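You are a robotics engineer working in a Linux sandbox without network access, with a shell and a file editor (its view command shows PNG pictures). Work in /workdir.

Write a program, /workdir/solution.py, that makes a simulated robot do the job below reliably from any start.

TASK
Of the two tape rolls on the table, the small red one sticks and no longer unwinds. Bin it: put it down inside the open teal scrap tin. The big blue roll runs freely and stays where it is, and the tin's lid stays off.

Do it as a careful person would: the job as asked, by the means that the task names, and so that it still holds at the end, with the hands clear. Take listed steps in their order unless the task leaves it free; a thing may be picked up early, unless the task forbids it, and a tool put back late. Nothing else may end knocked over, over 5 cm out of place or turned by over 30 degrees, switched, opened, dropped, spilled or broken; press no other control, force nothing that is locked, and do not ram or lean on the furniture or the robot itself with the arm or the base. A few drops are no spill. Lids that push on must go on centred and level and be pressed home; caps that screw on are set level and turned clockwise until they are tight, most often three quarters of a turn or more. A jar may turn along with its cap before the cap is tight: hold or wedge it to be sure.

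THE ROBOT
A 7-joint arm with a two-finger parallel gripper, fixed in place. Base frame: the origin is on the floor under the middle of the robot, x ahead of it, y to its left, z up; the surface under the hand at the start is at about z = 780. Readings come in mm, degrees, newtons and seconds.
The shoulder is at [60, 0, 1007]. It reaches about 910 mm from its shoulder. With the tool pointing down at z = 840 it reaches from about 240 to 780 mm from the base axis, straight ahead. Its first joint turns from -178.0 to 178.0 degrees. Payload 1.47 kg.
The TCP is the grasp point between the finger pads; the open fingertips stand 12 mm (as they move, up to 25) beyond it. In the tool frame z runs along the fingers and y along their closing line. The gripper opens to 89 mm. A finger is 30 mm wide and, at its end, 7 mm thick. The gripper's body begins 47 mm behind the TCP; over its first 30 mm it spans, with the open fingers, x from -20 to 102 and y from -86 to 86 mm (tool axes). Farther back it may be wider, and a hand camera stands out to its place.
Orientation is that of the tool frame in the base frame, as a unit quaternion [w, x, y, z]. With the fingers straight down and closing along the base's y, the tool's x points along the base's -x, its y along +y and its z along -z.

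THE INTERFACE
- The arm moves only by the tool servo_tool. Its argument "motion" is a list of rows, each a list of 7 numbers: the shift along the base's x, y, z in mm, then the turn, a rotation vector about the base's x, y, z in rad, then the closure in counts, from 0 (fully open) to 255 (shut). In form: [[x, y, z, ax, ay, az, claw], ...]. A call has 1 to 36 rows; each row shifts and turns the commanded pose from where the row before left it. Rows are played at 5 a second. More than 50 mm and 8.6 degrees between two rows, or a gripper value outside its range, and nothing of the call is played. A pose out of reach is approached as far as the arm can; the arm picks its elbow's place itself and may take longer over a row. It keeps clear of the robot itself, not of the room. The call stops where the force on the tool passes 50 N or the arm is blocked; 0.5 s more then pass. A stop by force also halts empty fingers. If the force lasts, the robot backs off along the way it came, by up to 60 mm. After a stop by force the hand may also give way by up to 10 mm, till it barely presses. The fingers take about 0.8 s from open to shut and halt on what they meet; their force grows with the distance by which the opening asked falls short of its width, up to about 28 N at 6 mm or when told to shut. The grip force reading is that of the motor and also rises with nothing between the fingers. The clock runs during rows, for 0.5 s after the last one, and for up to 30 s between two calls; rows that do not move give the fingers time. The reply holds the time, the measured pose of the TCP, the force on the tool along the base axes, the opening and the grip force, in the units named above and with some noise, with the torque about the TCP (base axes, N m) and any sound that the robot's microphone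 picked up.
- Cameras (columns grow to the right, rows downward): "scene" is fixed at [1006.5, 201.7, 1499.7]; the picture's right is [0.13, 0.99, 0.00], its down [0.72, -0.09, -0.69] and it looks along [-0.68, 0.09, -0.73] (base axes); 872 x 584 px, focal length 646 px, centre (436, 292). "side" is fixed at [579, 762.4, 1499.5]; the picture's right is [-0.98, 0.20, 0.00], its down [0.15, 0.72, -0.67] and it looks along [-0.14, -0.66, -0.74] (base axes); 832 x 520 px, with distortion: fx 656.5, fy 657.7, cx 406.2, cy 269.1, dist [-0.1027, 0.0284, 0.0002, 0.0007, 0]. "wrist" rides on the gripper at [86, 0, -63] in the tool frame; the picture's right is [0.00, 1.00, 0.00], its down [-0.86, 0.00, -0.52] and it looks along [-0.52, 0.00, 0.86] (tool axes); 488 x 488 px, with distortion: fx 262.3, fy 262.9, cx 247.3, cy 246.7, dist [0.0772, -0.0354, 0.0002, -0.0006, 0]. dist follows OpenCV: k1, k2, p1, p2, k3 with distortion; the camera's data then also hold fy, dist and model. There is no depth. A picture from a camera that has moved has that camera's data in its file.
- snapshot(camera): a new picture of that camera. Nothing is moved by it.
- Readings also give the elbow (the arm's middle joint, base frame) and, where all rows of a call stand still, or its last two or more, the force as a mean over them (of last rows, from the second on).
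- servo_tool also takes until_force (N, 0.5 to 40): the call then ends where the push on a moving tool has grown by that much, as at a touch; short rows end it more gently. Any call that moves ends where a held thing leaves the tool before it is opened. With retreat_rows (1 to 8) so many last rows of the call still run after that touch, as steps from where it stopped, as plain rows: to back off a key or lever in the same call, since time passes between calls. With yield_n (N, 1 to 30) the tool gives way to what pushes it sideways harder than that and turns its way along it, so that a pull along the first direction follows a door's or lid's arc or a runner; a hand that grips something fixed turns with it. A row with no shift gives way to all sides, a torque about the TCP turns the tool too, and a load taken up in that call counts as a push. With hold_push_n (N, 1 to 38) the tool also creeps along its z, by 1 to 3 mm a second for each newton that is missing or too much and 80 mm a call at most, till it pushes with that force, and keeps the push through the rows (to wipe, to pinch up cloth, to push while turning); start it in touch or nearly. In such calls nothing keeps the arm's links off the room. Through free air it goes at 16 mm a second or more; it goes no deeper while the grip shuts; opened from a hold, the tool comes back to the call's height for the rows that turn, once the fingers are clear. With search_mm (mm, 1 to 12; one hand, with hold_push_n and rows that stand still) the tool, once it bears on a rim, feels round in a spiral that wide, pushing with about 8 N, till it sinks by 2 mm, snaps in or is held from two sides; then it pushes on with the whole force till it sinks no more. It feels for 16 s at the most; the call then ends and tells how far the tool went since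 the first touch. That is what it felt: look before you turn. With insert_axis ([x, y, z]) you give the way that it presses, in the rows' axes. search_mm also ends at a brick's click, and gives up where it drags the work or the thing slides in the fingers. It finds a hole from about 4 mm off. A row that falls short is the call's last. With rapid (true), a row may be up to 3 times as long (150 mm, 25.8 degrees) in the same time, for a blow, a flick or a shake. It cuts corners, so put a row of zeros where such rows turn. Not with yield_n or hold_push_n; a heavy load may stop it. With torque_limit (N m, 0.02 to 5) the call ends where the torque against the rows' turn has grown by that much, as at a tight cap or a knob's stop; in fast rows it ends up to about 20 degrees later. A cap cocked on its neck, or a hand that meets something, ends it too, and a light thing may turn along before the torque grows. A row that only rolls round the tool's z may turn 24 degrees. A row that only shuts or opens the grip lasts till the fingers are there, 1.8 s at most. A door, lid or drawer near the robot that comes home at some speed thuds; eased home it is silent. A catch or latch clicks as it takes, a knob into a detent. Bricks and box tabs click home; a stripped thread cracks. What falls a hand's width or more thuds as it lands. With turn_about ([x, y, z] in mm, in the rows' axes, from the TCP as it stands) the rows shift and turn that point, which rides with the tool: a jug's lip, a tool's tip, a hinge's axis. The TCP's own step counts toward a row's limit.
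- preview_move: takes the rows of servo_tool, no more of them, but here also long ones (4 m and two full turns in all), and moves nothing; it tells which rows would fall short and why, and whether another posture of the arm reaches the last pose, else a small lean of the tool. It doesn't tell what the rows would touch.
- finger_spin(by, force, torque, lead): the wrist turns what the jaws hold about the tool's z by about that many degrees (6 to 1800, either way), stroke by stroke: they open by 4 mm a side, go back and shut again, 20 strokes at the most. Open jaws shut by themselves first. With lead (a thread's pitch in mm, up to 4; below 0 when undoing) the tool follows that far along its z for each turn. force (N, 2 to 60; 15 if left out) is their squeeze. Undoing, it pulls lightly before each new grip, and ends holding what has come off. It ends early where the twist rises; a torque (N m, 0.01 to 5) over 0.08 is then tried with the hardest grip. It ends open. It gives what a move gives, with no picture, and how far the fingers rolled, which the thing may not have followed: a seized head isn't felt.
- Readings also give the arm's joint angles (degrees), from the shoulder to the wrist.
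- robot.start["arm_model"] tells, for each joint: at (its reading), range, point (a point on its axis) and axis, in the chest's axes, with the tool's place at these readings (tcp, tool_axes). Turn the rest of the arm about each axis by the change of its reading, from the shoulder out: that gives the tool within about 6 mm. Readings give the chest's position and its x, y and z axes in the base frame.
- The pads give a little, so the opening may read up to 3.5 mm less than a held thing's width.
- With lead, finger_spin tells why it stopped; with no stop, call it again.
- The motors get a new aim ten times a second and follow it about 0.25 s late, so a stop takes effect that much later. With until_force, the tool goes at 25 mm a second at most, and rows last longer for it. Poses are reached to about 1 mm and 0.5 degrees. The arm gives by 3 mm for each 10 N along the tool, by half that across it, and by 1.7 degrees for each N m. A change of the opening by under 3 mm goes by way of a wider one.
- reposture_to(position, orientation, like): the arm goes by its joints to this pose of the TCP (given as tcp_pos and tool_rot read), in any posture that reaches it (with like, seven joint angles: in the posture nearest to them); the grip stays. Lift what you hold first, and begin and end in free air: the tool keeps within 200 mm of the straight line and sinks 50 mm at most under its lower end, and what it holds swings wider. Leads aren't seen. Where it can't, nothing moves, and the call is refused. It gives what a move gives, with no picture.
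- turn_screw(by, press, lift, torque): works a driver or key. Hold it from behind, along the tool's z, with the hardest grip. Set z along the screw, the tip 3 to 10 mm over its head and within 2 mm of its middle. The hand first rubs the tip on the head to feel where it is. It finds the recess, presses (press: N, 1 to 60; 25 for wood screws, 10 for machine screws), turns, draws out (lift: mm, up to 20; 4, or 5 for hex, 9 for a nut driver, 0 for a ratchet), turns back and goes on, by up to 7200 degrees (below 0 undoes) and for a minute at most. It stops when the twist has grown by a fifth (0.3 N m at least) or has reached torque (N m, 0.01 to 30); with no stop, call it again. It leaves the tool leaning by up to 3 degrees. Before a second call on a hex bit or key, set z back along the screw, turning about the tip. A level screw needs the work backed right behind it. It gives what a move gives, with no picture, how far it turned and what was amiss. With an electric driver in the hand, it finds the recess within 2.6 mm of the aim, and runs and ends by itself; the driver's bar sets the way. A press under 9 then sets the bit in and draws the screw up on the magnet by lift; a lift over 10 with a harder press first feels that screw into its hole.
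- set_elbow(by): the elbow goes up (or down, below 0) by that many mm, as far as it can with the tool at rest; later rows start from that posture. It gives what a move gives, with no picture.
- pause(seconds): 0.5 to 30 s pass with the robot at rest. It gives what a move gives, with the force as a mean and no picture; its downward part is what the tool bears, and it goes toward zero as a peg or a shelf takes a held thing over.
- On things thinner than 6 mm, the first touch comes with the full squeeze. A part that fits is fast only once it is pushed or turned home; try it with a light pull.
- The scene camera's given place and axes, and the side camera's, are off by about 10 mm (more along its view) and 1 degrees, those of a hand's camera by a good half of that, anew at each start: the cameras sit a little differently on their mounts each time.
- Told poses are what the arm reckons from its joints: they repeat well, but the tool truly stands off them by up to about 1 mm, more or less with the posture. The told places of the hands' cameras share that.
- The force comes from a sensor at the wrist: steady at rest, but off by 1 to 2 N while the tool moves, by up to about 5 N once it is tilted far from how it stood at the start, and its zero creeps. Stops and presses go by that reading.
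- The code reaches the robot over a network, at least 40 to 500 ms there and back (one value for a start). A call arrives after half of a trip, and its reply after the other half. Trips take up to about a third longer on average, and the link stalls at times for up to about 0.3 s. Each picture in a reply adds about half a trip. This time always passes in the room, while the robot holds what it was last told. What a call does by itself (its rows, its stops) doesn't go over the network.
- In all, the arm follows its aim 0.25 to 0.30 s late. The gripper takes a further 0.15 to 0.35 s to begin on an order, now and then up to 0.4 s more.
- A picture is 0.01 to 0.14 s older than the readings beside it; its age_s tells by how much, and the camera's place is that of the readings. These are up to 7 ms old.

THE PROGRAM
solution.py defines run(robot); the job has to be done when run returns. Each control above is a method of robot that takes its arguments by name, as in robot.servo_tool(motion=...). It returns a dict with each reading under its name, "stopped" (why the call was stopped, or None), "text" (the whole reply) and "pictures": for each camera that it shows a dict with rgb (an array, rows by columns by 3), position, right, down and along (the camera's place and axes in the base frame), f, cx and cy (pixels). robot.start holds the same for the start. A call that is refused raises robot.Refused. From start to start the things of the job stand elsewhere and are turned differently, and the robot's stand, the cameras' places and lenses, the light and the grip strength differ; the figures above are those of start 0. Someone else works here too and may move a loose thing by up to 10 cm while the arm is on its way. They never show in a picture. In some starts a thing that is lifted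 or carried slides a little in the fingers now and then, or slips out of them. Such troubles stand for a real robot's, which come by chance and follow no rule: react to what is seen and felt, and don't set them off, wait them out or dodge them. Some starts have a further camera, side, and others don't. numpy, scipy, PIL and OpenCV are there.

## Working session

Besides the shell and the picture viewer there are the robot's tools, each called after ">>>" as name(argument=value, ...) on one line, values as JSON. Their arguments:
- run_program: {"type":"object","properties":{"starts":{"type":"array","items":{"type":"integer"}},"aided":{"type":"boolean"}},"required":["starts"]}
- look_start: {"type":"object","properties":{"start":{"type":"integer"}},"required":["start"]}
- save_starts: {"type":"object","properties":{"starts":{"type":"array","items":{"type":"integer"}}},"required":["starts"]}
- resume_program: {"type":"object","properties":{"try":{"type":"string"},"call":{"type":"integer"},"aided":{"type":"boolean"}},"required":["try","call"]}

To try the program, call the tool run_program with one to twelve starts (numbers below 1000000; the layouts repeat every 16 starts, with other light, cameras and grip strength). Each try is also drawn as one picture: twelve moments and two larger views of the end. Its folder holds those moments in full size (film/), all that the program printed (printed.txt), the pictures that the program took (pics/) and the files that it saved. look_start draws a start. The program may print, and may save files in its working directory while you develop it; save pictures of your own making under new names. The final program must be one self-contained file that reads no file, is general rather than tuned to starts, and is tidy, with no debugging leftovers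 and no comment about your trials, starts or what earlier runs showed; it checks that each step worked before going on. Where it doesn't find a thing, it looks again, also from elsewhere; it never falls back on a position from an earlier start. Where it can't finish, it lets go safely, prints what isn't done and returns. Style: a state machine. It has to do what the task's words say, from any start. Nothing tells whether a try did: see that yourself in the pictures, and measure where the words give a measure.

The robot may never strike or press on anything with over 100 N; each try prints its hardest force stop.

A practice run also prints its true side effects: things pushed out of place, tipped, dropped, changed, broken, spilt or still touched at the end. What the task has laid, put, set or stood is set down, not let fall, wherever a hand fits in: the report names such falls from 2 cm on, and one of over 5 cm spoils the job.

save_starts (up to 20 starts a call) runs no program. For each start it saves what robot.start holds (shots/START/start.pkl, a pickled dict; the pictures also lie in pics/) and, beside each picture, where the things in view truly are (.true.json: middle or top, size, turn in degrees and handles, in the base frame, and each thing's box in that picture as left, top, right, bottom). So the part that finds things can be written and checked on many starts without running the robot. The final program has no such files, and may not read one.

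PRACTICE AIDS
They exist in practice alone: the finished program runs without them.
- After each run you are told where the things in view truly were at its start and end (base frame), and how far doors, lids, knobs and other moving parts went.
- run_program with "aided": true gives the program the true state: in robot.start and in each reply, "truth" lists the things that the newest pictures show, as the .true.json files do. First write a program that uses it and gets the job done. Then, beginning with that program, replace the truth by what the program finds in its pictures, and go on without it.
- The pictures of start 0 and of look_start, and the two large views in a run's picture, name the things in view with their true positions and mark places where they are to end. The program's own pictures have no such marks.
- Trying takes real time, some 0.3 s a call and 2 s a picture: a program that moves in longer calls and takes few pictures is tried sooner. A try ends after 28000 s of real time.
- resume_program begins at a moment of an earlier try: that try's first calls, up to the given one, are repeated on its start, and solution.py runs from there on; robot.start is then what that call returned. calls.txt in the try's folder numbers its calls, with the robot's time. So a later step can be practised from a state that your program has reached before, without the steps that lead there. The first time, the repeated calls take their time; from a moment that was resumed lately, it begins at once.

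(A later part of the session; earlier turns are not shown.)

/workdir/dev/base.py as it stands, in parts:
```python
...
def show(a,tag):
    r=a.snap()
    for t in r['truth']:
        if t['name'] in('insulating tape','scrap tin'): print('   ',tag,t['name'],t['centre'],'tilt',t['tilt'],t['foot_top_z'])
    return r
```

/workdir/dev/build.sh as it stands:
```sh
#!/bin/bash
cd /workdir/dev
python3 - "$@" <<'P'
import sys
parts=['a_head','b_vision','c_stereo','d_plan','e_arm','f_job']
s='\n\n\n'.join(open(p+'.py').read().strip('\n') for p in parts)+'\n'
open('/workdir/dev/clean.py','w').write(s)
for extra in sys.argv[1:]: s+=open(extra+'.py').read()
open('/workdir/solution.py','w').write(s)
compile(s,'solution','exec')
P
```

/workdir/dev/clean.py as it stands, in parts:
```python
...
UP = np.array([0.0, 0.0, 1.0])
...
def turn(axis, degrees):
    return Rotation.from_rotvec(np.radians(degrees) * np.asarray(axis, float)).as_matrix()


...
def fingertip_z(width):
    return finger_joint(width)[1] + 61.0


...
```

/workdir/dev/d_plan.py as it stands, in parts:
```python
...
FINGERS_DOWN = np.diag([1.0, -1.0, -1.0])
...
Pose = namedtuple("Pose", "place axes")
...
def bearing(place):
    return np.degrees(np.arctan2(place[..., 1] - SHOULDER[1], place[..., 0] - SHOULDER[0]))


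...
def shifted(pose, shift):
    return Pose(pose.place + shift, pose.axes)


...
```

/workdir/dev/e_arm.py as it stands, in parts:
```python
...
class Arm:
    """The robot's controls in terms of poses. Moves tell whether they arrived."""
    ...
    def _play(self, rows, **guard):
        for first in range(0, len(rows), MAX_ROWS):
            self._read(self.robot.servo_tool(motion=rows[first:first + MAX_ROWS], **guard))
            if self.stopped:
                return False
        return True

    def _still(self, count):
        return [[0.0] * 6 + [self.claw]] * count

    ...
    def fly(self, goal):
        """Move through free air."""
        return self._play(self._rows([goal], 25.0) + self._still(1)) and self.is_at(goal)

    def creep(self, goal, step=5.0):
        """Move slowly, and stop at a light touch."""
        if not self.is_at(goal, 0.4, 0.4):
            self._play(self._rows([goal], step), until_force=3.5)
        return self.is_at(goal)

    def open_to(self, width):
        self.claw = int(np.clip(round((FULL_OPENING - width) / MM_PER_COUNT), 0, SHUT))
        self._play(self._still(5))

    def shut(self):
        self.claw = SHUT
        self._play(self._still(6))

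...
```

>>> run_program(starts=[7,9,12,15,14,11], aided=true)

```text
start 7: the program ran to its end; ended at 159 s after 75 calls; force stops 0; side effects: none; picture: runs/011_start7/film.png
truly, at the start (base frame, mm): insulating tape middle [727.0, 368.0, 789.0], turned 119.0 degrees; scrap tin middle [615.0, 184.0, 820.0], turned -5.0 degrees
truly, at the end (base frame, mm): insulating tape middle [612.0, 173.0, 793.0], turned 127.0 degrees; scrap tin middle [615.0, 184.0, 820.0], turned -5.0 degrees; lid middle [396.0, 495.0, 802.0], turned -45.0 degrees; masking tape middle [842.0, 35.0, 792.0], turned -45.0 degrees
truly, parts that move: pusher back button slides from 0 (shut) to 5 (open) mm: -0 at the start, -0 to -0 on the way, -0 at the end; stack press button slides from 0 (shut) to 5 (open) mm: -0 at the start, -0 to -0 on the way, -0 at the end; stack pusher slides from 90 (shut) to -500 (open) mm: 0 at the start, 0 to 0 on the way, 0 at the end; cell call button slides from 0 (shut) to 5 (open) mm: -0 at the start, -0 to -0 on the way, -0 at the end; clamp switch turns from -45 (shut) to 45 (open) degrees: -45 at the start, -45 to -45 on the way, -45 at the end; middle cupboard right door turns from 0 (shut) to 110 (open) degrees: 0 at the start, 0 to 0 on the way, 0 at the end
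Done: the red roll lies in the tin.
find surv find surv appr pinc reco find surv appr pinc lift carr aim carr aim lowe rele veri (60, 0, -1) lean 10 spin -45 roll [ 6.  -6.  15.6] slope 10 low 9.9

start 9: the program ran to its end; ended at 156 s after 70 calls; force stops 0; side effects: none; picture: runs/011_start9/film.png
truly, at the start (base frame, mm): insulating tape middle [693.0, 526.0, 789.0], turned 179.0 degrees; scrap tin middle [626.0, 400.0, 820.0], turned 31.0 degrees
truly, at the end (base frame, mm): insulating tape middle [632.0, 399.0, 793.0], turned 174.0 degrees; scrap tin middle [626.0, 400.0, 820.0], turned 31.0 degrees; lid middle [396.0, 566.0, 802.0], turned -45.0 degrees; masking tape middle [797.0, 217.0, 792.0], turned -45.0 degrees; pusher back button middle [912.0, 304.0, 832.0], slid to -0.0 (shut 0.0, open 5.0)
truly, parts that move: pusher back button slides from 0 (shut) to 5 (open) mm: -0 at the start, -0 to -0 on the way, -0 at the end; stack pusher slides from 90 (shut) to -500 (open) mm: 0 at the start, 0 to 0 on the way, 0 at the end; stack press button slides from 0 (shut) to 5 (open) mm: -0 at the start, -0 to -0 on the way, -0 at the end; hold-down clamp slides from 0 (shut) to 10 (open) mm: -0 at the start, -0 to -0 on the way, -0 at the end; cell call button slides from 0 (shut) to 5 (open) mm: -0 at the start, -0 to -0 on the way, -0 at the end
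Done: the red roll lies in the tin.
find surv find surv appr pinc reco find surv appr pinc lift carr aim lowe rele veri (45, 18, -1) lean 10 spin -14 roll [ 7.9 -3.3 14.8] slope 13 low 8.1

start 12: the program ran to its end; ended at 320 s after 123 calls; force stops 0; side effects: none; picture: runs/011_start12/film.png
truly, at the start (base frame, mm): insulating tape middle [568.0, 378.0, 789.0], turned 168.0 degrees; scrap tin middle [458.0, 494.0, 820.0], turned -144.0 degrees; masking tape middle [649.0, 86.0, 792.0], turned -45.0 degrees
truly, at the end (base frame, mm): insulating tape middle [457.0, 505.0, 793.0], turned -126.0 degrees; scrap tin middle [458.0, 498.0, 820.0], turned -146.0 degrees; lid middle [255.0, 495.0, 802.0], turned -45.0 degrees
truly, parts that move: pusher back button slides from 0 (shut) to 5 (open) mm: -0 at the start, -0 to -0 on the way, -0 at the end; stack press button slides from 0 (shut) to 5 (open) mm: -0 at the start, -0 to -0 on the way, -0 at the end; cell call button slides from 0 (shut) to 5 (open) mm: -0 at the start, -0 to -0 on the way, -0 at the end; hold-down clamp slides from 0 (shut) to 10 (open) mm: -0 at the start, -0 to -0 on the way, -0 at the end; stack pusher slides from 90 (shut) to -500 (open) mm: 0 at the start, 0 to 0 on the way, 0 at the end; clamp switch turns from -45 (shut) to 45 (open) degrees: -45 at the start, -45 to -45 on the way, -45 at the end
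Done: the red roll lies in the tin.
find surv find surv appr pinc reco veri find surv appr pinc lift carr aim lowe rele aim lowe rele aim lowe rele aim lowe rele aim lowe rele aim lowe rele veri (285, 18, 1) lean 10 spin 60 roll [-3.3  7.9 14.6] slope 15 low 6.0

start 15: the program ran to its end; ended at 104 s after 53 calls; force stops 0; side effects: none; picture: runs/011_start15/film.png
truly, at the start (base frame, mm): insulating tape middle [802.0, 174.0, 789.0], turned 176.0 degrees; scrap tin middle [687.0, 335.0, 820.0], turned 77.0 degrees
truly, at the end (base frame, mm): insulating tape middle [687.0, 333.0, 793.0], turned 150.0 degrees; scrap tin middle [687.0, 335.0, 820.0], turned 77.0 degrees; pusher back button middle [912.0, 304.0, 832.0], slid to -0.0 (shut 0.0, open 5.0); lid middle [396.0, 566.0, 802.0], turned -45.0 degrees; masking tape middle [868.0, 79.0, 792.0], turned -45.0 degrees; stack press button middle [951.0, 265.0, 832.0], slid to -0.0 (shut 0.0, open 5.0)
truly, parts that move: pusher back button slides from 0 (shut) to 5 (open) mm: -0 at the start, -0 to -0 on the way, -0 at the end; stack press button slides from 0 (shut) to 5 (open) mm: -0 at the start, -0 to -0 on the way, -0 at the end; cell call button slides from 0 (shut) to 5 (open) mm: -0 at the start, -0 to -0 on the way, -0 at the end; clamp switch turns from -45 (shut) to 45 (open) degrees: -45 at the start, -45 to -45 on the way, -45 at the end; main switch turns from -90 (shut) to 0 (open) degrees: 0 at the start, 0 to 0 on the way, 0 at the end
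Done: the red roll lies in the tin.
find surv find surv appr pinc lift carr aim lowe rele veri (15, 18, -1) lean 10 spin 31 roll [-3.3 -7.9 17.3] slope 15 low 10.1

start 14: the program ran to its end; ended at 115 s after 50 calls; force stops 0; side effects: none; picture: runs/011_start14/film.png
truly, at the start (base frame, mm): insulating tape middle [658.0, 232.0, 789.0], turned -83.0 degrees; scrap tin middle [650.0, 541.0, 820.0], turned -47.0 degrees; lid middle [360.0, 601.0, 802.0], turned -45.0 degrees
truly, at the end (base frame, mm): insulating tape middle [660.0, 549.0, 793.0], turned -27.0 degrees; scrap tin middle [650.0, 541.0, 820.0], turned -47.0 degrees; lid middle [360.0, 601.0, 802.0], turned -45.0 degrees; pusher back button middle [877.0, 340.0, 832.0], slid to -0.0 (shut 0.0, open 5.0); stack press button middle [916.0, 301.0, 832.0], slid to -0.0 (shut 0.0, open 5.0)
truly, parts that move: pusher back button slides from 0 (shut) to 5 (open) mm: -0 at the start, -0 to -0 on the way, -0 at the end; stack press button slides from 0 (shut) to 5 (open) mm: -0 at the start, -0 to -0 on the way, -0 at the end; cell call button slides from 0 (shut) to 5 (open) mm: -0 at the start, -0 to -0 on the way, -0 at the end; clamp switch turns from -45 (shut) to 45 (open) degrees: -45 at the start, -45 to -45 on the way, -45 at the end; middle cupboard right door turns from 0 (shut) to 110 (open) degrees: 0 at the start, 0 to 0 on the way, 0 at the end; main switch turns from -90 (shut) to 0 (open) degrees: 0 at the start, 0 to 0 on the way, 0 at the end; stack pusher slides from 90 (shut) to -500 (open) mm: 0 at the start, 0 to 0 on the way, 0 at the end; hold-down clamp slides from 0 (shut) to 10 (open) mm: -0 at the start, -0 to -0 on the way, -0 at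 the end
Done: the red roll lies in the tin.
find surv find surv appr pinc lift carr aim lowe rele veri (15, 0, 1) lean 23 spin -16 roll [-6.   6.  27.4] slope 23 low 17.7

start 11: the program ran to its end; ended at 167 s after 73 calls; force stops 0; side effects: none; picture: runs/011_start11/film.png
truly, at the start (base frame, mm): insulating tape middle [534.0, 264.0, 789.0], turned -51.0 degrees; scrap tin middle [752.0, 323.0, 820.0], turned 105.0 degrees
truly, at the end (base frame, mm): insulating tape middle [754.0, 335.0, 793.0], turned -163.0 degrees; scrap tin middle [752.0, 323.0, 820.0], turned 105.0 degrees; pusher back button middle [877.0, 340.0, 832.0], slid to -0.0 (shut 0.0, open 5.0); stack press button middle [916.0, 301.0, 832.0], slid to -0.0 (shut 0.0, open 5.0); masking tape middle [864.0, 84.0, 792.0], turned -45.0 degrees; cell call button middle [954.0, 262.0, 832.0], slid to -0.0 (shut 0.0, open 5.0); clamp switch middle [1003.0, 214.0, 838.0], turned to -45.0 degrees (shut -45.0, open 45.0)
truly, parts that move: pusher back button slides from 0 (shut) to 5 (open) mm: -0 at the start, -0 to -0 on the way, -0 at the end; stack press button slides from 0 (shut) to 5 (open) mm: -0 at the start, -0 to -0 on the way, -0 at the end; cell call button slides from 0 (shut) to 5 (open) mm: -0 at the start, -0 to -0 on the way, -0 at the end; clamp switch turns from -45 (shut) to 45 (open) degrees: -45 at the start, -45 to -45 on the way, -45 at the end; middle cupboard right door turns from 0 (shut) to 110 (open) degrees: 0 at the start, 0 to 0 on the way, 0 at the end
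Done: the red roll lies in the tin.
find surv find surv appr pinc reco find surv appr pinc lift carr aim lowe rele veri (15, 0, -1) lean 19 spin 134 roll [-6.   6.  24.3] slope 19 low 13.9
```

```bash
cd /workdir; cat > dev/show.sh <<'E'
#!/bin/bash
# show.sh run sed-range
sed -n "${2:-/^APPROACH/,\$p}" /workdir/runs/$1/log.txt | grep -v cpu | awk '/^[A-Z]/{st=$1} st!="SURVEY" && st!="FIND" || /fit/ || /stopped/' | sed 's/ j \[[^]]*\]//; s/the force on the tool changed by as much as was asked.*/TOUCH/; s/snap wrist//' | cut -c1-200
E
chmod +x dev/show.sh; dev/show.sh 011_start12 | head -90; grep -h hang runs/011*/log.txt; grep -A2 ^PINCH runs/011_start{9,11}/log.txt | cut -c1-200
```

```text
APPROACH
  #25 preview every row is in reach
  #26 servo 5 - t 55.2 [447.3, 293.1, 1024.9] F [0.1, -1.2, -0.7] w 31.8 0.0  
  #27 servo 1 G t 56.5 [447.3, 293.2, 1024.9] F [0.3, -1.3, -0.4] w 31.8 0.0  
  #28 servo 10 - t 59.6 [563.1, 400.2, 1018.4] F [0.4, -0.2, -0.4] w 31.8 0.0  
  #29 servo 19 G t 67.8 [563.0, 399.4, 836.0] F [0.3, -0.8, -0.4] w 31.8 0.1  
   choice wall_pinch (180, -18, 1)
PINCH
  #30  [('insul', [568.0, 378.0, 789.0], 0), ('scrap', [458.0, 494.0, 820.0], 0)]
   fit red [570.3 379.3 787.6] d [-0.1 -0.   0. ] ax [  0   0 100] sh [ 95  84  85  95  97 100] [-1.9  5.  -2.4  0.9 -0.4 -0.1]
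  #31 servo 1 G t 70.0 [562.9, 399.5, 836.2] F [0.2, -0.8, -0.2] w 31.8 0.2  
  #32 servo 9 G t 73.0 [564.8, 399.6, 818.2] F [0.1, -0.7, 0.4] w 32.6 0.0 stopped in row 9: TOUCH
  #33 servo 4 G t 74.9 [563.0, 399.5, 837.3] F [0.4, -0.5, -0.1] w 31.8 0.1  
RECOVER
  #34 servo 19 G t 83.2 [562.0, 399.3, 1017.4] F [0.0, -0.6, -0.3] w 31.8 0.1  
  #35 servo 5 - t 86.2 [562.4, 399.4, 1017.5] F [0.2, -0.5, -0.2] w 88.8 0.0  
VERIFY
  #36 servo 5 - t 88.3 [562.4, 399.4, 1017.5] F [0.2, -0.4, -0.2] w 88.8 0.1  
  #37 servo 24 - t 94.2 [368.9, 383.2, 1024.0] F [0.0, -1.0, -0.8] w 88.8 0.0  
  #38  [('insul', [568.0, 379.0, 789.0], 0), ('scrap', [458.0, 494.0, 820.0], 0)]
   fit teal [460.2 494.6 818.8] d [-0.7 -0.6  0. ] ax [  0   0 100] sh [93] 
   red area 0
   fit red [570.9 379.7 787.7] d [ 0.9 -0.2 -0.4] ax [ -1   1 100] sh [97 83 85 94 97] 
   fit red [570.8 379.6 788. ] d [ 1.6 -0.1 -1.1] ax [ -1   1 100] sh [97 84 85 94 97] [-2.   5.  -2.8  0.9 -0.4 -0.1]
APPROACH
  #53 servo 5 - t 127.4 [448.2, 293.5, 1025.2] F [0.2, -1.2, -0.6] w 32.9 0.1  
  #54 servo 36 - t 135.6 [542.5, 372.7, 1018.2] F [0.5, 0.1, -0.1] w 32.9 0.0  
  #55 servo 4 - t 137.6 [549.0, 379.1, 1017.2] F [0.6, 0.3, 0.5] w 32.9 0.0  
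  #56 servo 19 G t 145.8 [549.4, 380.8, 836.5] F [0.6, 0.4, 0.2] w 32.9 0.2  
   choice wall_pinch (285, 18, 1)
PINCH
  #57  [('insul', [568.0, 379.0, 789.0], 0), ('scrap', [458.0, 494.0, 820.0], 0)]
   fit red [569.5 378.9 789.8] d [-1.3 -0.6  1.8] ax [ -1   0 100] sh [96 84 85 94 97 94] [-2.4  5.5 -5.2  0.8 -0.6  0.6]
  #58 servo 1 G t 147.9 [548.3, 380.2, 838.8] F [0.5, 0.1, 0.1] w 32.9 0.2  
  #59 servo 10 G t 150.9 [548.4, 380.3, 815.5] F [0.5, 0.1, 0.1] w 32.9 0.1  
  #60 servo 6 - t 153.8 [548.1, 380.5, 816.1] F [0.3, 0.0, 1.2] w 22.6 23.8  
   held [ -1.7 -20.1  27.4] [ 31.  -0. -95.] base [569.5 378.9 789.8] []
LIFT
  #61 servo 5 G t 155.8 [548.6, 380.8, 839.1] F [0.7, 0.2, -0.5] w 22.6 24.0  
  #62  [('insul', [569.0, 380.0, 812.0], 0), ('scrap', [458.0, 494.0, 820.0], 0)]
   held [ -3.9 -20.4  28. ] [ 31.   1. -95.] base [569.9 381.1 811.6] [100]
CARRY
  #63 preview every row is in reach
  #64 servo 11 G t 164.2 [540.2, 405.7, 936.3] F [0.9, 0.2, -0.5] w 22.6 24.0  
  #65 servo 12 - t 167.6 [455.9, 487.6, 947.1] F [0.7, 0.2, -0.6] w 21.8 23.7  
  #66 servo 3 G t 169.9 [455.7, 486.9, 918.0] F [0.9, 0.2, -0.5] w 21.8 23.6  
   placing lean 10 spin 60 roll [-3.3  7.9 14.6] slope 15 low 6.0
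AIM
  #67  [('insul', [457.0, 502.0, 888.0], 16), ('scrap', [458.0, 494.0, 820.0], 0)]
   fit teal [458.1 494.1 818.7] d [-2.  -0.5 -0. ] ax [  0   0 100] sh [88] 
  #68 servo 1 G t 172.1 [453.6, 486.0, 917.0] F [0.7, 0.0, -0.4] w 21.8 23.8  
   held [ -3.5 -20.3  27.7] [ 31.  -1. -95.] base [455.1 502.  886.4] [100]
LOWER
  #69 servo 27 G t 178.6 [453.5, 485.4, 838.2] F [0.5, 0.5, -0.4] w 21.8 24.1  
RELEASE
  #70 servo 5 - t 181.2 [453.4, 485.4, 838.5] F [0.5, 0.2, -0.3] w 29.2 0.1  
  #71 servo 3 G t 182.8 [453.5, 485.4, 843.3] F [0.7, -0.1, -0.5] w 29.2 0.1  
  #72 servo 5 - t 185.2 [453.5, 485.3, 843.3] F [0.5, 0.1, -0.3] w 33.3 0.1  
  #73 servo 15 G t 189.3 [453.5, 485.5, 917.3] F [0.5, 0.2, -0.6] w 33.3 0.0  
  #74  [('insul', [456.0, 506.0, 887.0], 15), ('scrap', [458.0, 494.0, 820.0], 0)]
   hang (0.7559015158956226, array([-14,   1]))
  #75 servo 6 - t 192.7 [453.5, 485.5, 917.0] F [0.6, 0.3, 0.1] w 21.8 23.6  
AIM
  #76  [('insul', [455.0, 501.0, 887.0], 15), ('scrap', [458.0, 494.0, 820.0], 0)]
   fit teal [458.2 494.7 818.7] d [ 0.1  0.6 -0. ] ax [  0   0 100] sh [85] 
  #77 servo 1 G t 194.8 [453.6, 486.5, 916.6] F [0.7, 0.6, 0.0] w 21.8 24.4  
   held [ -3.  -20.7  27.5] [ 30.  -0. -95.] base [455.4 502.8 886.2] [100]
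LOWER
  #78 servo 27 G t 201.3 [453.5, 486.7, 839.0] F [0.4, 0.2, 0.2] w 21.8 22.9  
RELEASE
  #79 servo 5 - t 203.7 [453.4, 486.6, 838.9] F [0.6, 0.2, -0.5] w 29.2 0.1  
  #80 servo 3 G t 205.4 [453.5, 486.6, 844.3] F [0.5, 0.0, -0.5] w 29.2 0.0  
  #81 servo 5 - t 207.8 [453.5, 486.6, 844.2] F [0.6, -0.3, -0.7] w 33.3 0.1  
  #82 servo 15 G t 211.9 [453.5, 487.1, 917.7] F [0.6, 0.0, -0.5] w 33.3 0.0  
  #83  [('insul', [456.0, 507.0, 887.0], 17), ('scrap', [458.0, 495.0, 820.0], 0)]
   hang (0.750472796528113, array([-11,   0]))
  #84 servo 6 - t 215.3 [453.9, 486.6, 918.0] F [0.4, 0.2, 0.1] w 21.8 23.8  
AIM
  #85  [('insul', [456.0, 502.0, 887.0], 16), ('scrap', [458.0, 495.0, 820.0], 0)]
   fit teal [457.7 495.5 818.7] d [-0.5  0.8 -0. ] ax [  0   0 100] sh [83] 
  #86 servo 1 G t 218.2 [453.0, 487.8, 917.7] F [0.3, 0.0, -0.3] w 21.8 24.6  
   held [ -3.3 -20.2  28. ] [ 29.  -6. -95.] base [454.6 503.4 886.7] [91, 91, 67, 91, 91, 91, 91, 91, 70, 66, 91, 91]
LOWER
  #87 servo 27 G t 224.7 [453.0, 488.1, 835.7] F [0.2, 0.2, 0.1] w 21.8 24.0  
RELEASE
  #88 servo 5 - t 227.2 [452.9, 488.1, 836.0] F [0.4, 0.3, -0.3] w 29.2 0.0  
  #89 servo 3 G t 228.8 [452.9, 488.0, 841.6] F [0.5, 0.3, -0.4] w 29.2 0.1  
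  #90 servo 5 - t 231.3 [453.0, 487.8, 841.2] F [0.5, -0.3, -0.5] w 32.9 0.0  
  #91 servo 16 G t 235.6 [452.6, 487.5, 918.0] F [0.2, 0.2, -0.5] w 33.3 0.1  
  #92  [('insul', [455.0, 508.0, 887.0], 18), ('scrap', [458.0, 496.0, 820.0], 0)]
   hang (0.20062716451791274, array([ 13, -29]))
  #32 servo 9 G t 73.0 [564.8, 399.6, 818.2] F [0.1, -0.7, 0.4] w 32.6 0.0 j [  71   41  -35   98   16   34 -147] stopped in row 9: the force on the tool changed by as much as was asked; the commanded pose now lies on the row's line, as far along as the tool got 
   hang (0.7559015158956226, array([-14,   1]))
   hang (0.750472796528113, array([-11,   0]))
   hang (0.7709031810182918, array([-13,  -1]))
   hang (0.7669396675890028, array([-12,   1]))
   hang (0.7558658679766432, array([-12,   0]))
   hang (0.179109327611463, array([ 0, 16]))
   hang (0.1456608585394275, array([31, -8]))
   hang (0.15446649830134235, array([-14,   9]))
   hang (0.3006936518993908, array([ -2, -21]))
   hang (0.13166429208960934, array([-28,  -5]))
runs/011_start9/log.txt:PINCH
runs/011_start9/log.txt-  #28 snap wrist [('insul', [642.0, 536.0, 789.0], 0), ('scrap', [626.0, 400.0, 820.0], 0)]
runs/011_start9/log.txt-   fit red [692.  524.9 788.7] d [-0.1 -0.1  0.2] ax [ -2  -2 100] sh [97 90 85 92 98  0] [ 2.1 -2.4 -1.4  0.2  0.5  0.2]
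--
runs/011_start9/log.txt:PINCH
runs/011_start9/log.txt-  #49 snap wrist [('insul', [642.0, 536.0, 789.0], 0), ('scrap', [626.0, 400.0, 820.0], 0)]
runs/011_start9/log.txt-   fit red [639.9 534.8 788.9] d [-0.2 -0.2  0.2] ax [  0   1 100] sh [97 92 83 81 94 90] [ 2.9 -2.1 -0.2  0.3  0.4  0.2]
--
runs/011_start11/log.txt:PINCH
runs/011_start11/log.txt-  #31 snap wrist [('insul', [593.0, 258.0, 789.0], 0), ('scrap', [752.0, 323.0, 820.0], 0)]
runs/011_start11/log.txt-   fit red [534.  263.5 788.8] d [-0.  -0.   0.1] ax [ -1   0 100] sh [ 98  97 100 100 100   0] [ 1.3 -1.9 -4.3  0.   0.5  0.2]
--
runs/011_start11/log.txt:PINCH
runs/011_start11/log.txt-  #52 snap wrist [('insul', [593.0, 258.0, 789.0], 0), ('scrap', [752.0, 323.0, 820.0], 0)]
runs/011_start11/log.txt-   fit red [593.6 257.5 788.4] d [ 0.2  0.1 -0.3] ax [  0   0 100] sh [99 93 88 96 97 97] [ 0.9 -2.2 -2.7  0.1  0.5  0.4]
```

```bash
cd /workdir/dev; cat > y_rel.py <<'E'


def pinch2(roll, yaw, tilt, side, depth):
    flat = turn(UP, yaw) @ FINGERS_DOWN
    axes = flat @ turn([0, 1, 0], tilt)
    sin, cos = np.sin(np.radians(abs(tilt))), np.cos(np.radians(tilt))
    ahead = min(30 * cos, depth * cos / max(sin, 0.01))
    extent = ahead + depth * sin / cos
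    lead = 1 if tilt >= 0 else -1
    corner = roll + UP * (9.1 - depth) + lead * flat[:, 0] * (extent / 2 - ahead) + side * flat[:, 1] * 20
    return Pose(corner + lead * 15 * axes[:, 0] - fingertip_z(32) * axes[:, 2], axes), extent
def run(robot):
    np.set_printoptions(precision=1, suppress=True)
    class R:
        start = robot.start
        def servo_tool(s, **k):
            s.q = robot.servo_tool(**k); return s.q
    r = R(); r.q = robot.start; a = Arm(r); rng = np.random.default_rng(1); log = open('log.txt', 'w')
    def T(snap=False):
        q = robot.snapshot(camera='wrist') if snap else r.q
        t = [t for t in q['truth'] if t['name'].startswith('insul')][0]
        return np.array(t['centre'], float), t['tilt']
    first = True
    for tilt, depth, n in CONFIGS:
        for k in range(n):
            c, _ = T(not first); c[2] = 789.1; first = False
            pose, ext = pinch2(c + [*rng.uniform(-.7, .7, 2), 0], bearing(c) + rng.uniform(-30, 30), tilt, 1 if k % 2 else -1, depth)
            a.open_to(32)
            if a.pose.place[2] > 900: a.fly(shifted(pose, 120 * UP))
            a.fly(shifted(pose, 26 * UP)); ok = a.creep(pose, 2.5); st = bool(a.stopped); a.shut(); w0 = a.width
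            a.creep(shifted(a.pose, 16 * UP)); c1, t1 = T(True); w = a.width
            a.open_to(w + 7); c2, t2 = T(True); live = T()[0][2]
            out = 'tilt %d depth %.1f ext %.1f %s w %.1f %.1f shift %s tilt %d | open7 z %.0f' % (tilt, depth, ext, 'touch' if st else '-', w0, w, c1 - c - 16 * UP, t1, c2[2])
            if c2[2] > 793:
                a.open_to(max(32, w + 11)); c3, _ = T(True); out += ' open32 z %.0f' % c3[2]
                if c3[2] > 793:
                    a._play(a._still(20)); out += ' wait z %.0f' % T(True)[0][2]
                    a.open_to(w + 4); a.creep(shifted(a.pose, -20 * UP), 2.5); a.open_to(34)
            a.creep(shifted(a.pose, 20 * UP)); out += ' end z %.0f' % T(True)[0][2]
            print(out, file=log, flush=True)
CONFIGS = [(0, 11, 6), (0, 14, 2), (20, 9.3, 3), (27, 11.7, 3), (35, 13.3, 3), (43, 13.7, 2), (9, 11.6, 2), (18, 10.7, 2)]
E
./build.sh y_rel; ./show.sh 011_start12 | grep -e hang -e 'insul' | tail -14
```

```text
   hang (0.750472796528113, array([-11,   0]))
  #85  [('insul', [456.0, 502.0, 887.0], 16), ('scrap', [458.0, 495.0, 820.0], 0)]
  #92  [('insul', [455.0, 508.0, 887.0], 18), ('scrap', [458.0, 496.0, 820.0], 0)]
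   hang (0.7709031810182918, array([-13,  -1]))
  #94  [('insul', [454.0, 503.0, 887.0], 18), ('scrap', [458.0, 496.0, 820.0], 0)]
  #101  [('insul', [457.0, 509.0, 885.0], 22), ('scrap', [458.0, 497.0, 820.0], 0)]
   hang (0.7669396675890028, array([-12,   1]))
  #103  [('insul', [456.0, 503.0, 885.0], 22), ('scrap', [458.0, 497.0, 820.0], 0)]
  #110  [('insul', [456.0, 509.0, 885.0], 25), ('scrap', [458.0, 498.0, 820.0], 0)]
   hang (0.7558658679766432, array([-12,   0]))
  #112  [('insul', [455.0, 504.0, 885.0], 23), ('scrap', [458.0, 498.0, 820.0], 0)]
  #119  [('insul', [457.0, 505.0, 793.0], 0), ('scrap', [458.0, 498.0, 820.0], 0)]
   hang (0.179109327611463, array([ 0, 16]))
  #123  [('insul', [457.0, 505.0, 793.0], 0), ('scrap', [458.0, 498.0, 820.0], 0)]
```

>>> run_program(starts=[2], aided=true)

```text
start 2: the program ran to its end; ended at 403 s after 267 calls; force stops 0; side effects: tape is still touched; picture: runs/012_start2/film.png
truly, at the start (base frame, mm): insulating tape middle [683.0, 316.0, 789.0], turned 42.0 degrees; scrap tin middle [480.0, 339.0, 820.0], turned -38.0 degrees
truly, at the end (base frame, mm): insulating tape middle [685.0, 259.0, 809.0], turned -14.0 degrees; scrap tin middle [480.0, 339.0, 820.0], turned -38.0 degrees; masking tape middle [771.0, 121.0, 792.0], turned -45.0 degrees; pusher back button middle [947.0, 269.0, 832.0], slid to -0.0 (shut 0.0, open 5.0); stack press button middle [986.0, 230.0, 832.0], slid to -0.0 (shut 0.0, open 5.0); lid middle [431.0, 531.0, 802.0], turned -45.0 degrees; cell call button middle [1025.0, 191.0, 832.0], slid to -0.0 (shut 0.0, open 5.0); middle cupboard right door middle [673.0, 133.0, 429.0], turned to 0.0 degrees (shut 0.0, open 110.0); clamp switch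 middle [1073.0, 143.0, 838.0], turned to -45.0 degrees (shut -45.0, open 45.0)
truly, parts that move: pusher back button slides from 0 (shut) to 5 (open) mm: -0 at the start, -0 to -0 on the way, -0 at the end; stack press button slides from 0 (shut) to 5 (open) mm: -0 at the start, -0 to -0 on the way, -0 at the end; cell call button slides from 0 (shut) to 5 (open) mm: -0 at the start, -0 to -0 on the way, -0 at the end; clamp switch turns from -45 (shut) to 45 (open) degrees: -45 at the start, -45 to -45 on the way, -45 at the end; middle cupboard right door turns from 0 (shut) to 110 (open) degrees: 0 at the start, 0 to 0 on the way, 0 at the end
```

```bash
cd /workdir; cat runs/012_start2/log.txt
```

```text
tilt 0 depth 11.0 ext 30.0 - w 20.8 20.8 shift [-1.   1.  -0.1] tilt 0 | open7 z 789 end z 789
tilt 0 depth 11.0 ext 30.0 - w 20.8 20.8 shift [ 0.   0.  -0.1] tilt 0 | open7 z 789 end z 789
tilt 0 depth 11.0 ext 30.0 - w 20.8 20.8 shift [0.  0.  0.9] tilt 0 | open7 z 789 end z 789
tilt 0 depth 11.0 ext 30.0 - w 21.3 21.3 shift [-1.   2.   0.9] tilt 0 | open7 z 789 end z 789
tilt 0 depth 11.0 ext 30.0 - w 20.8 20.8 shift [ 0.   2.  -0.1] tilt 0 | open7 z 789 end z 789
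tilt 0 depth 11.0 ext 30.0 - w 20.8 20.8 shift [ 0.   0.  -0.1] tilt 0 | open7 z 789 end z 789
tilt 0 depth 14.0 ext 30.0 - w 20.8 20.8 shift [0.  0.  0.9] tilt 0 | open7 z 789 end z 789
tilt 0 depth 14.0 ext 30.0 - w 20.8 20.8 shift [0.  0.  0.9] tilt 0 | open7 z 789 end z 789
tilt 20 depth 9.3 ext 28.9 - w 16.9 16.4 shift [-1.  -3.  -3.1] tilt 3 | open7 z 789 end z 789
tilt 20 depth 9.3 ext 28.9 - w 22.1 22.1 shift [-1.   2.   0.9] tilt 0 | open7 z 789 end z 789
tilt 20 depth 9.3 ext 28.9 - w 15.6 15.6 shift [-3.  -4.  -2.1] tilt 2 | open7 z 789 end z 789
tilt 27 depth 11.7 ext 28.9 - w 19.5 16.1 shift [-1.  -4.  -2.1] tilt 6 | open7 z 789 end z 789
tilt 27 depth 11.7 ext 28.9 - w 16.4 16.4 shift [-4.   2.  -2.1] tilt 1 | open7 z 789 end z 789
tilt 27 depth 11.7 ext 28.9 - w 19.5 16.1 shift [-2.  -4.  -3.1] tilt 7 | open7 z 789 end z 789
tilt 35 depth 13.3 ext 28.3 - w 17.9 16.9 shift [ 0.  -3.  -1.1] tilt 6 | open7 z 789 end z 789
tilt 35 depth 13.3 ext 28.3 - w 18.7 0.0 shift [ -3.    1.  -16.1] tilt 0 | open7 z 789 end z 789
tilt 35 depth 13.3 ext 28.3 - w 20.0 16.1 shift [-2.  -3.  -2.1] tilt 7 | open7 z 789 end z 789
tilt 43 depth 13.7 ext 27.5 - w 20.0 20.0 shift [0.  0.  0.9] tilt 0 | open7 z 789 end z 789
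tilt 43 depth 13.7 ext 27.5 - w 19.2 19.2 shift [-1.   1.  -0.1] tilt 0 | open7 z 789 end z 789
tilt 9 depth 11.6 ext 31.5 - w 21.6 21.6 shift [ 0.   1.  -0.1] tilt 0 | open7 z 789 end z 789
tilt 9 depth 11.6 ext 31.5 - w 21.6 21.6 shift [-1.  -1.  -0.1] tilt 0 | open7 z 789 end z 789
tilt 18 depth 10.7 ext 32.0 - w 22.4 22.4 shift [0.  1.  0.9] tilt 0 | open7 z 806 open32 z 806 wait z 806 end z 810
tilt 18 depth 10.7 ext 32.0 - w 22.4 22.4 shift [ 28.  -27.    0.9] tilt 0 | open7 z 806 open32 z 807 wait z 807 end z 810
```

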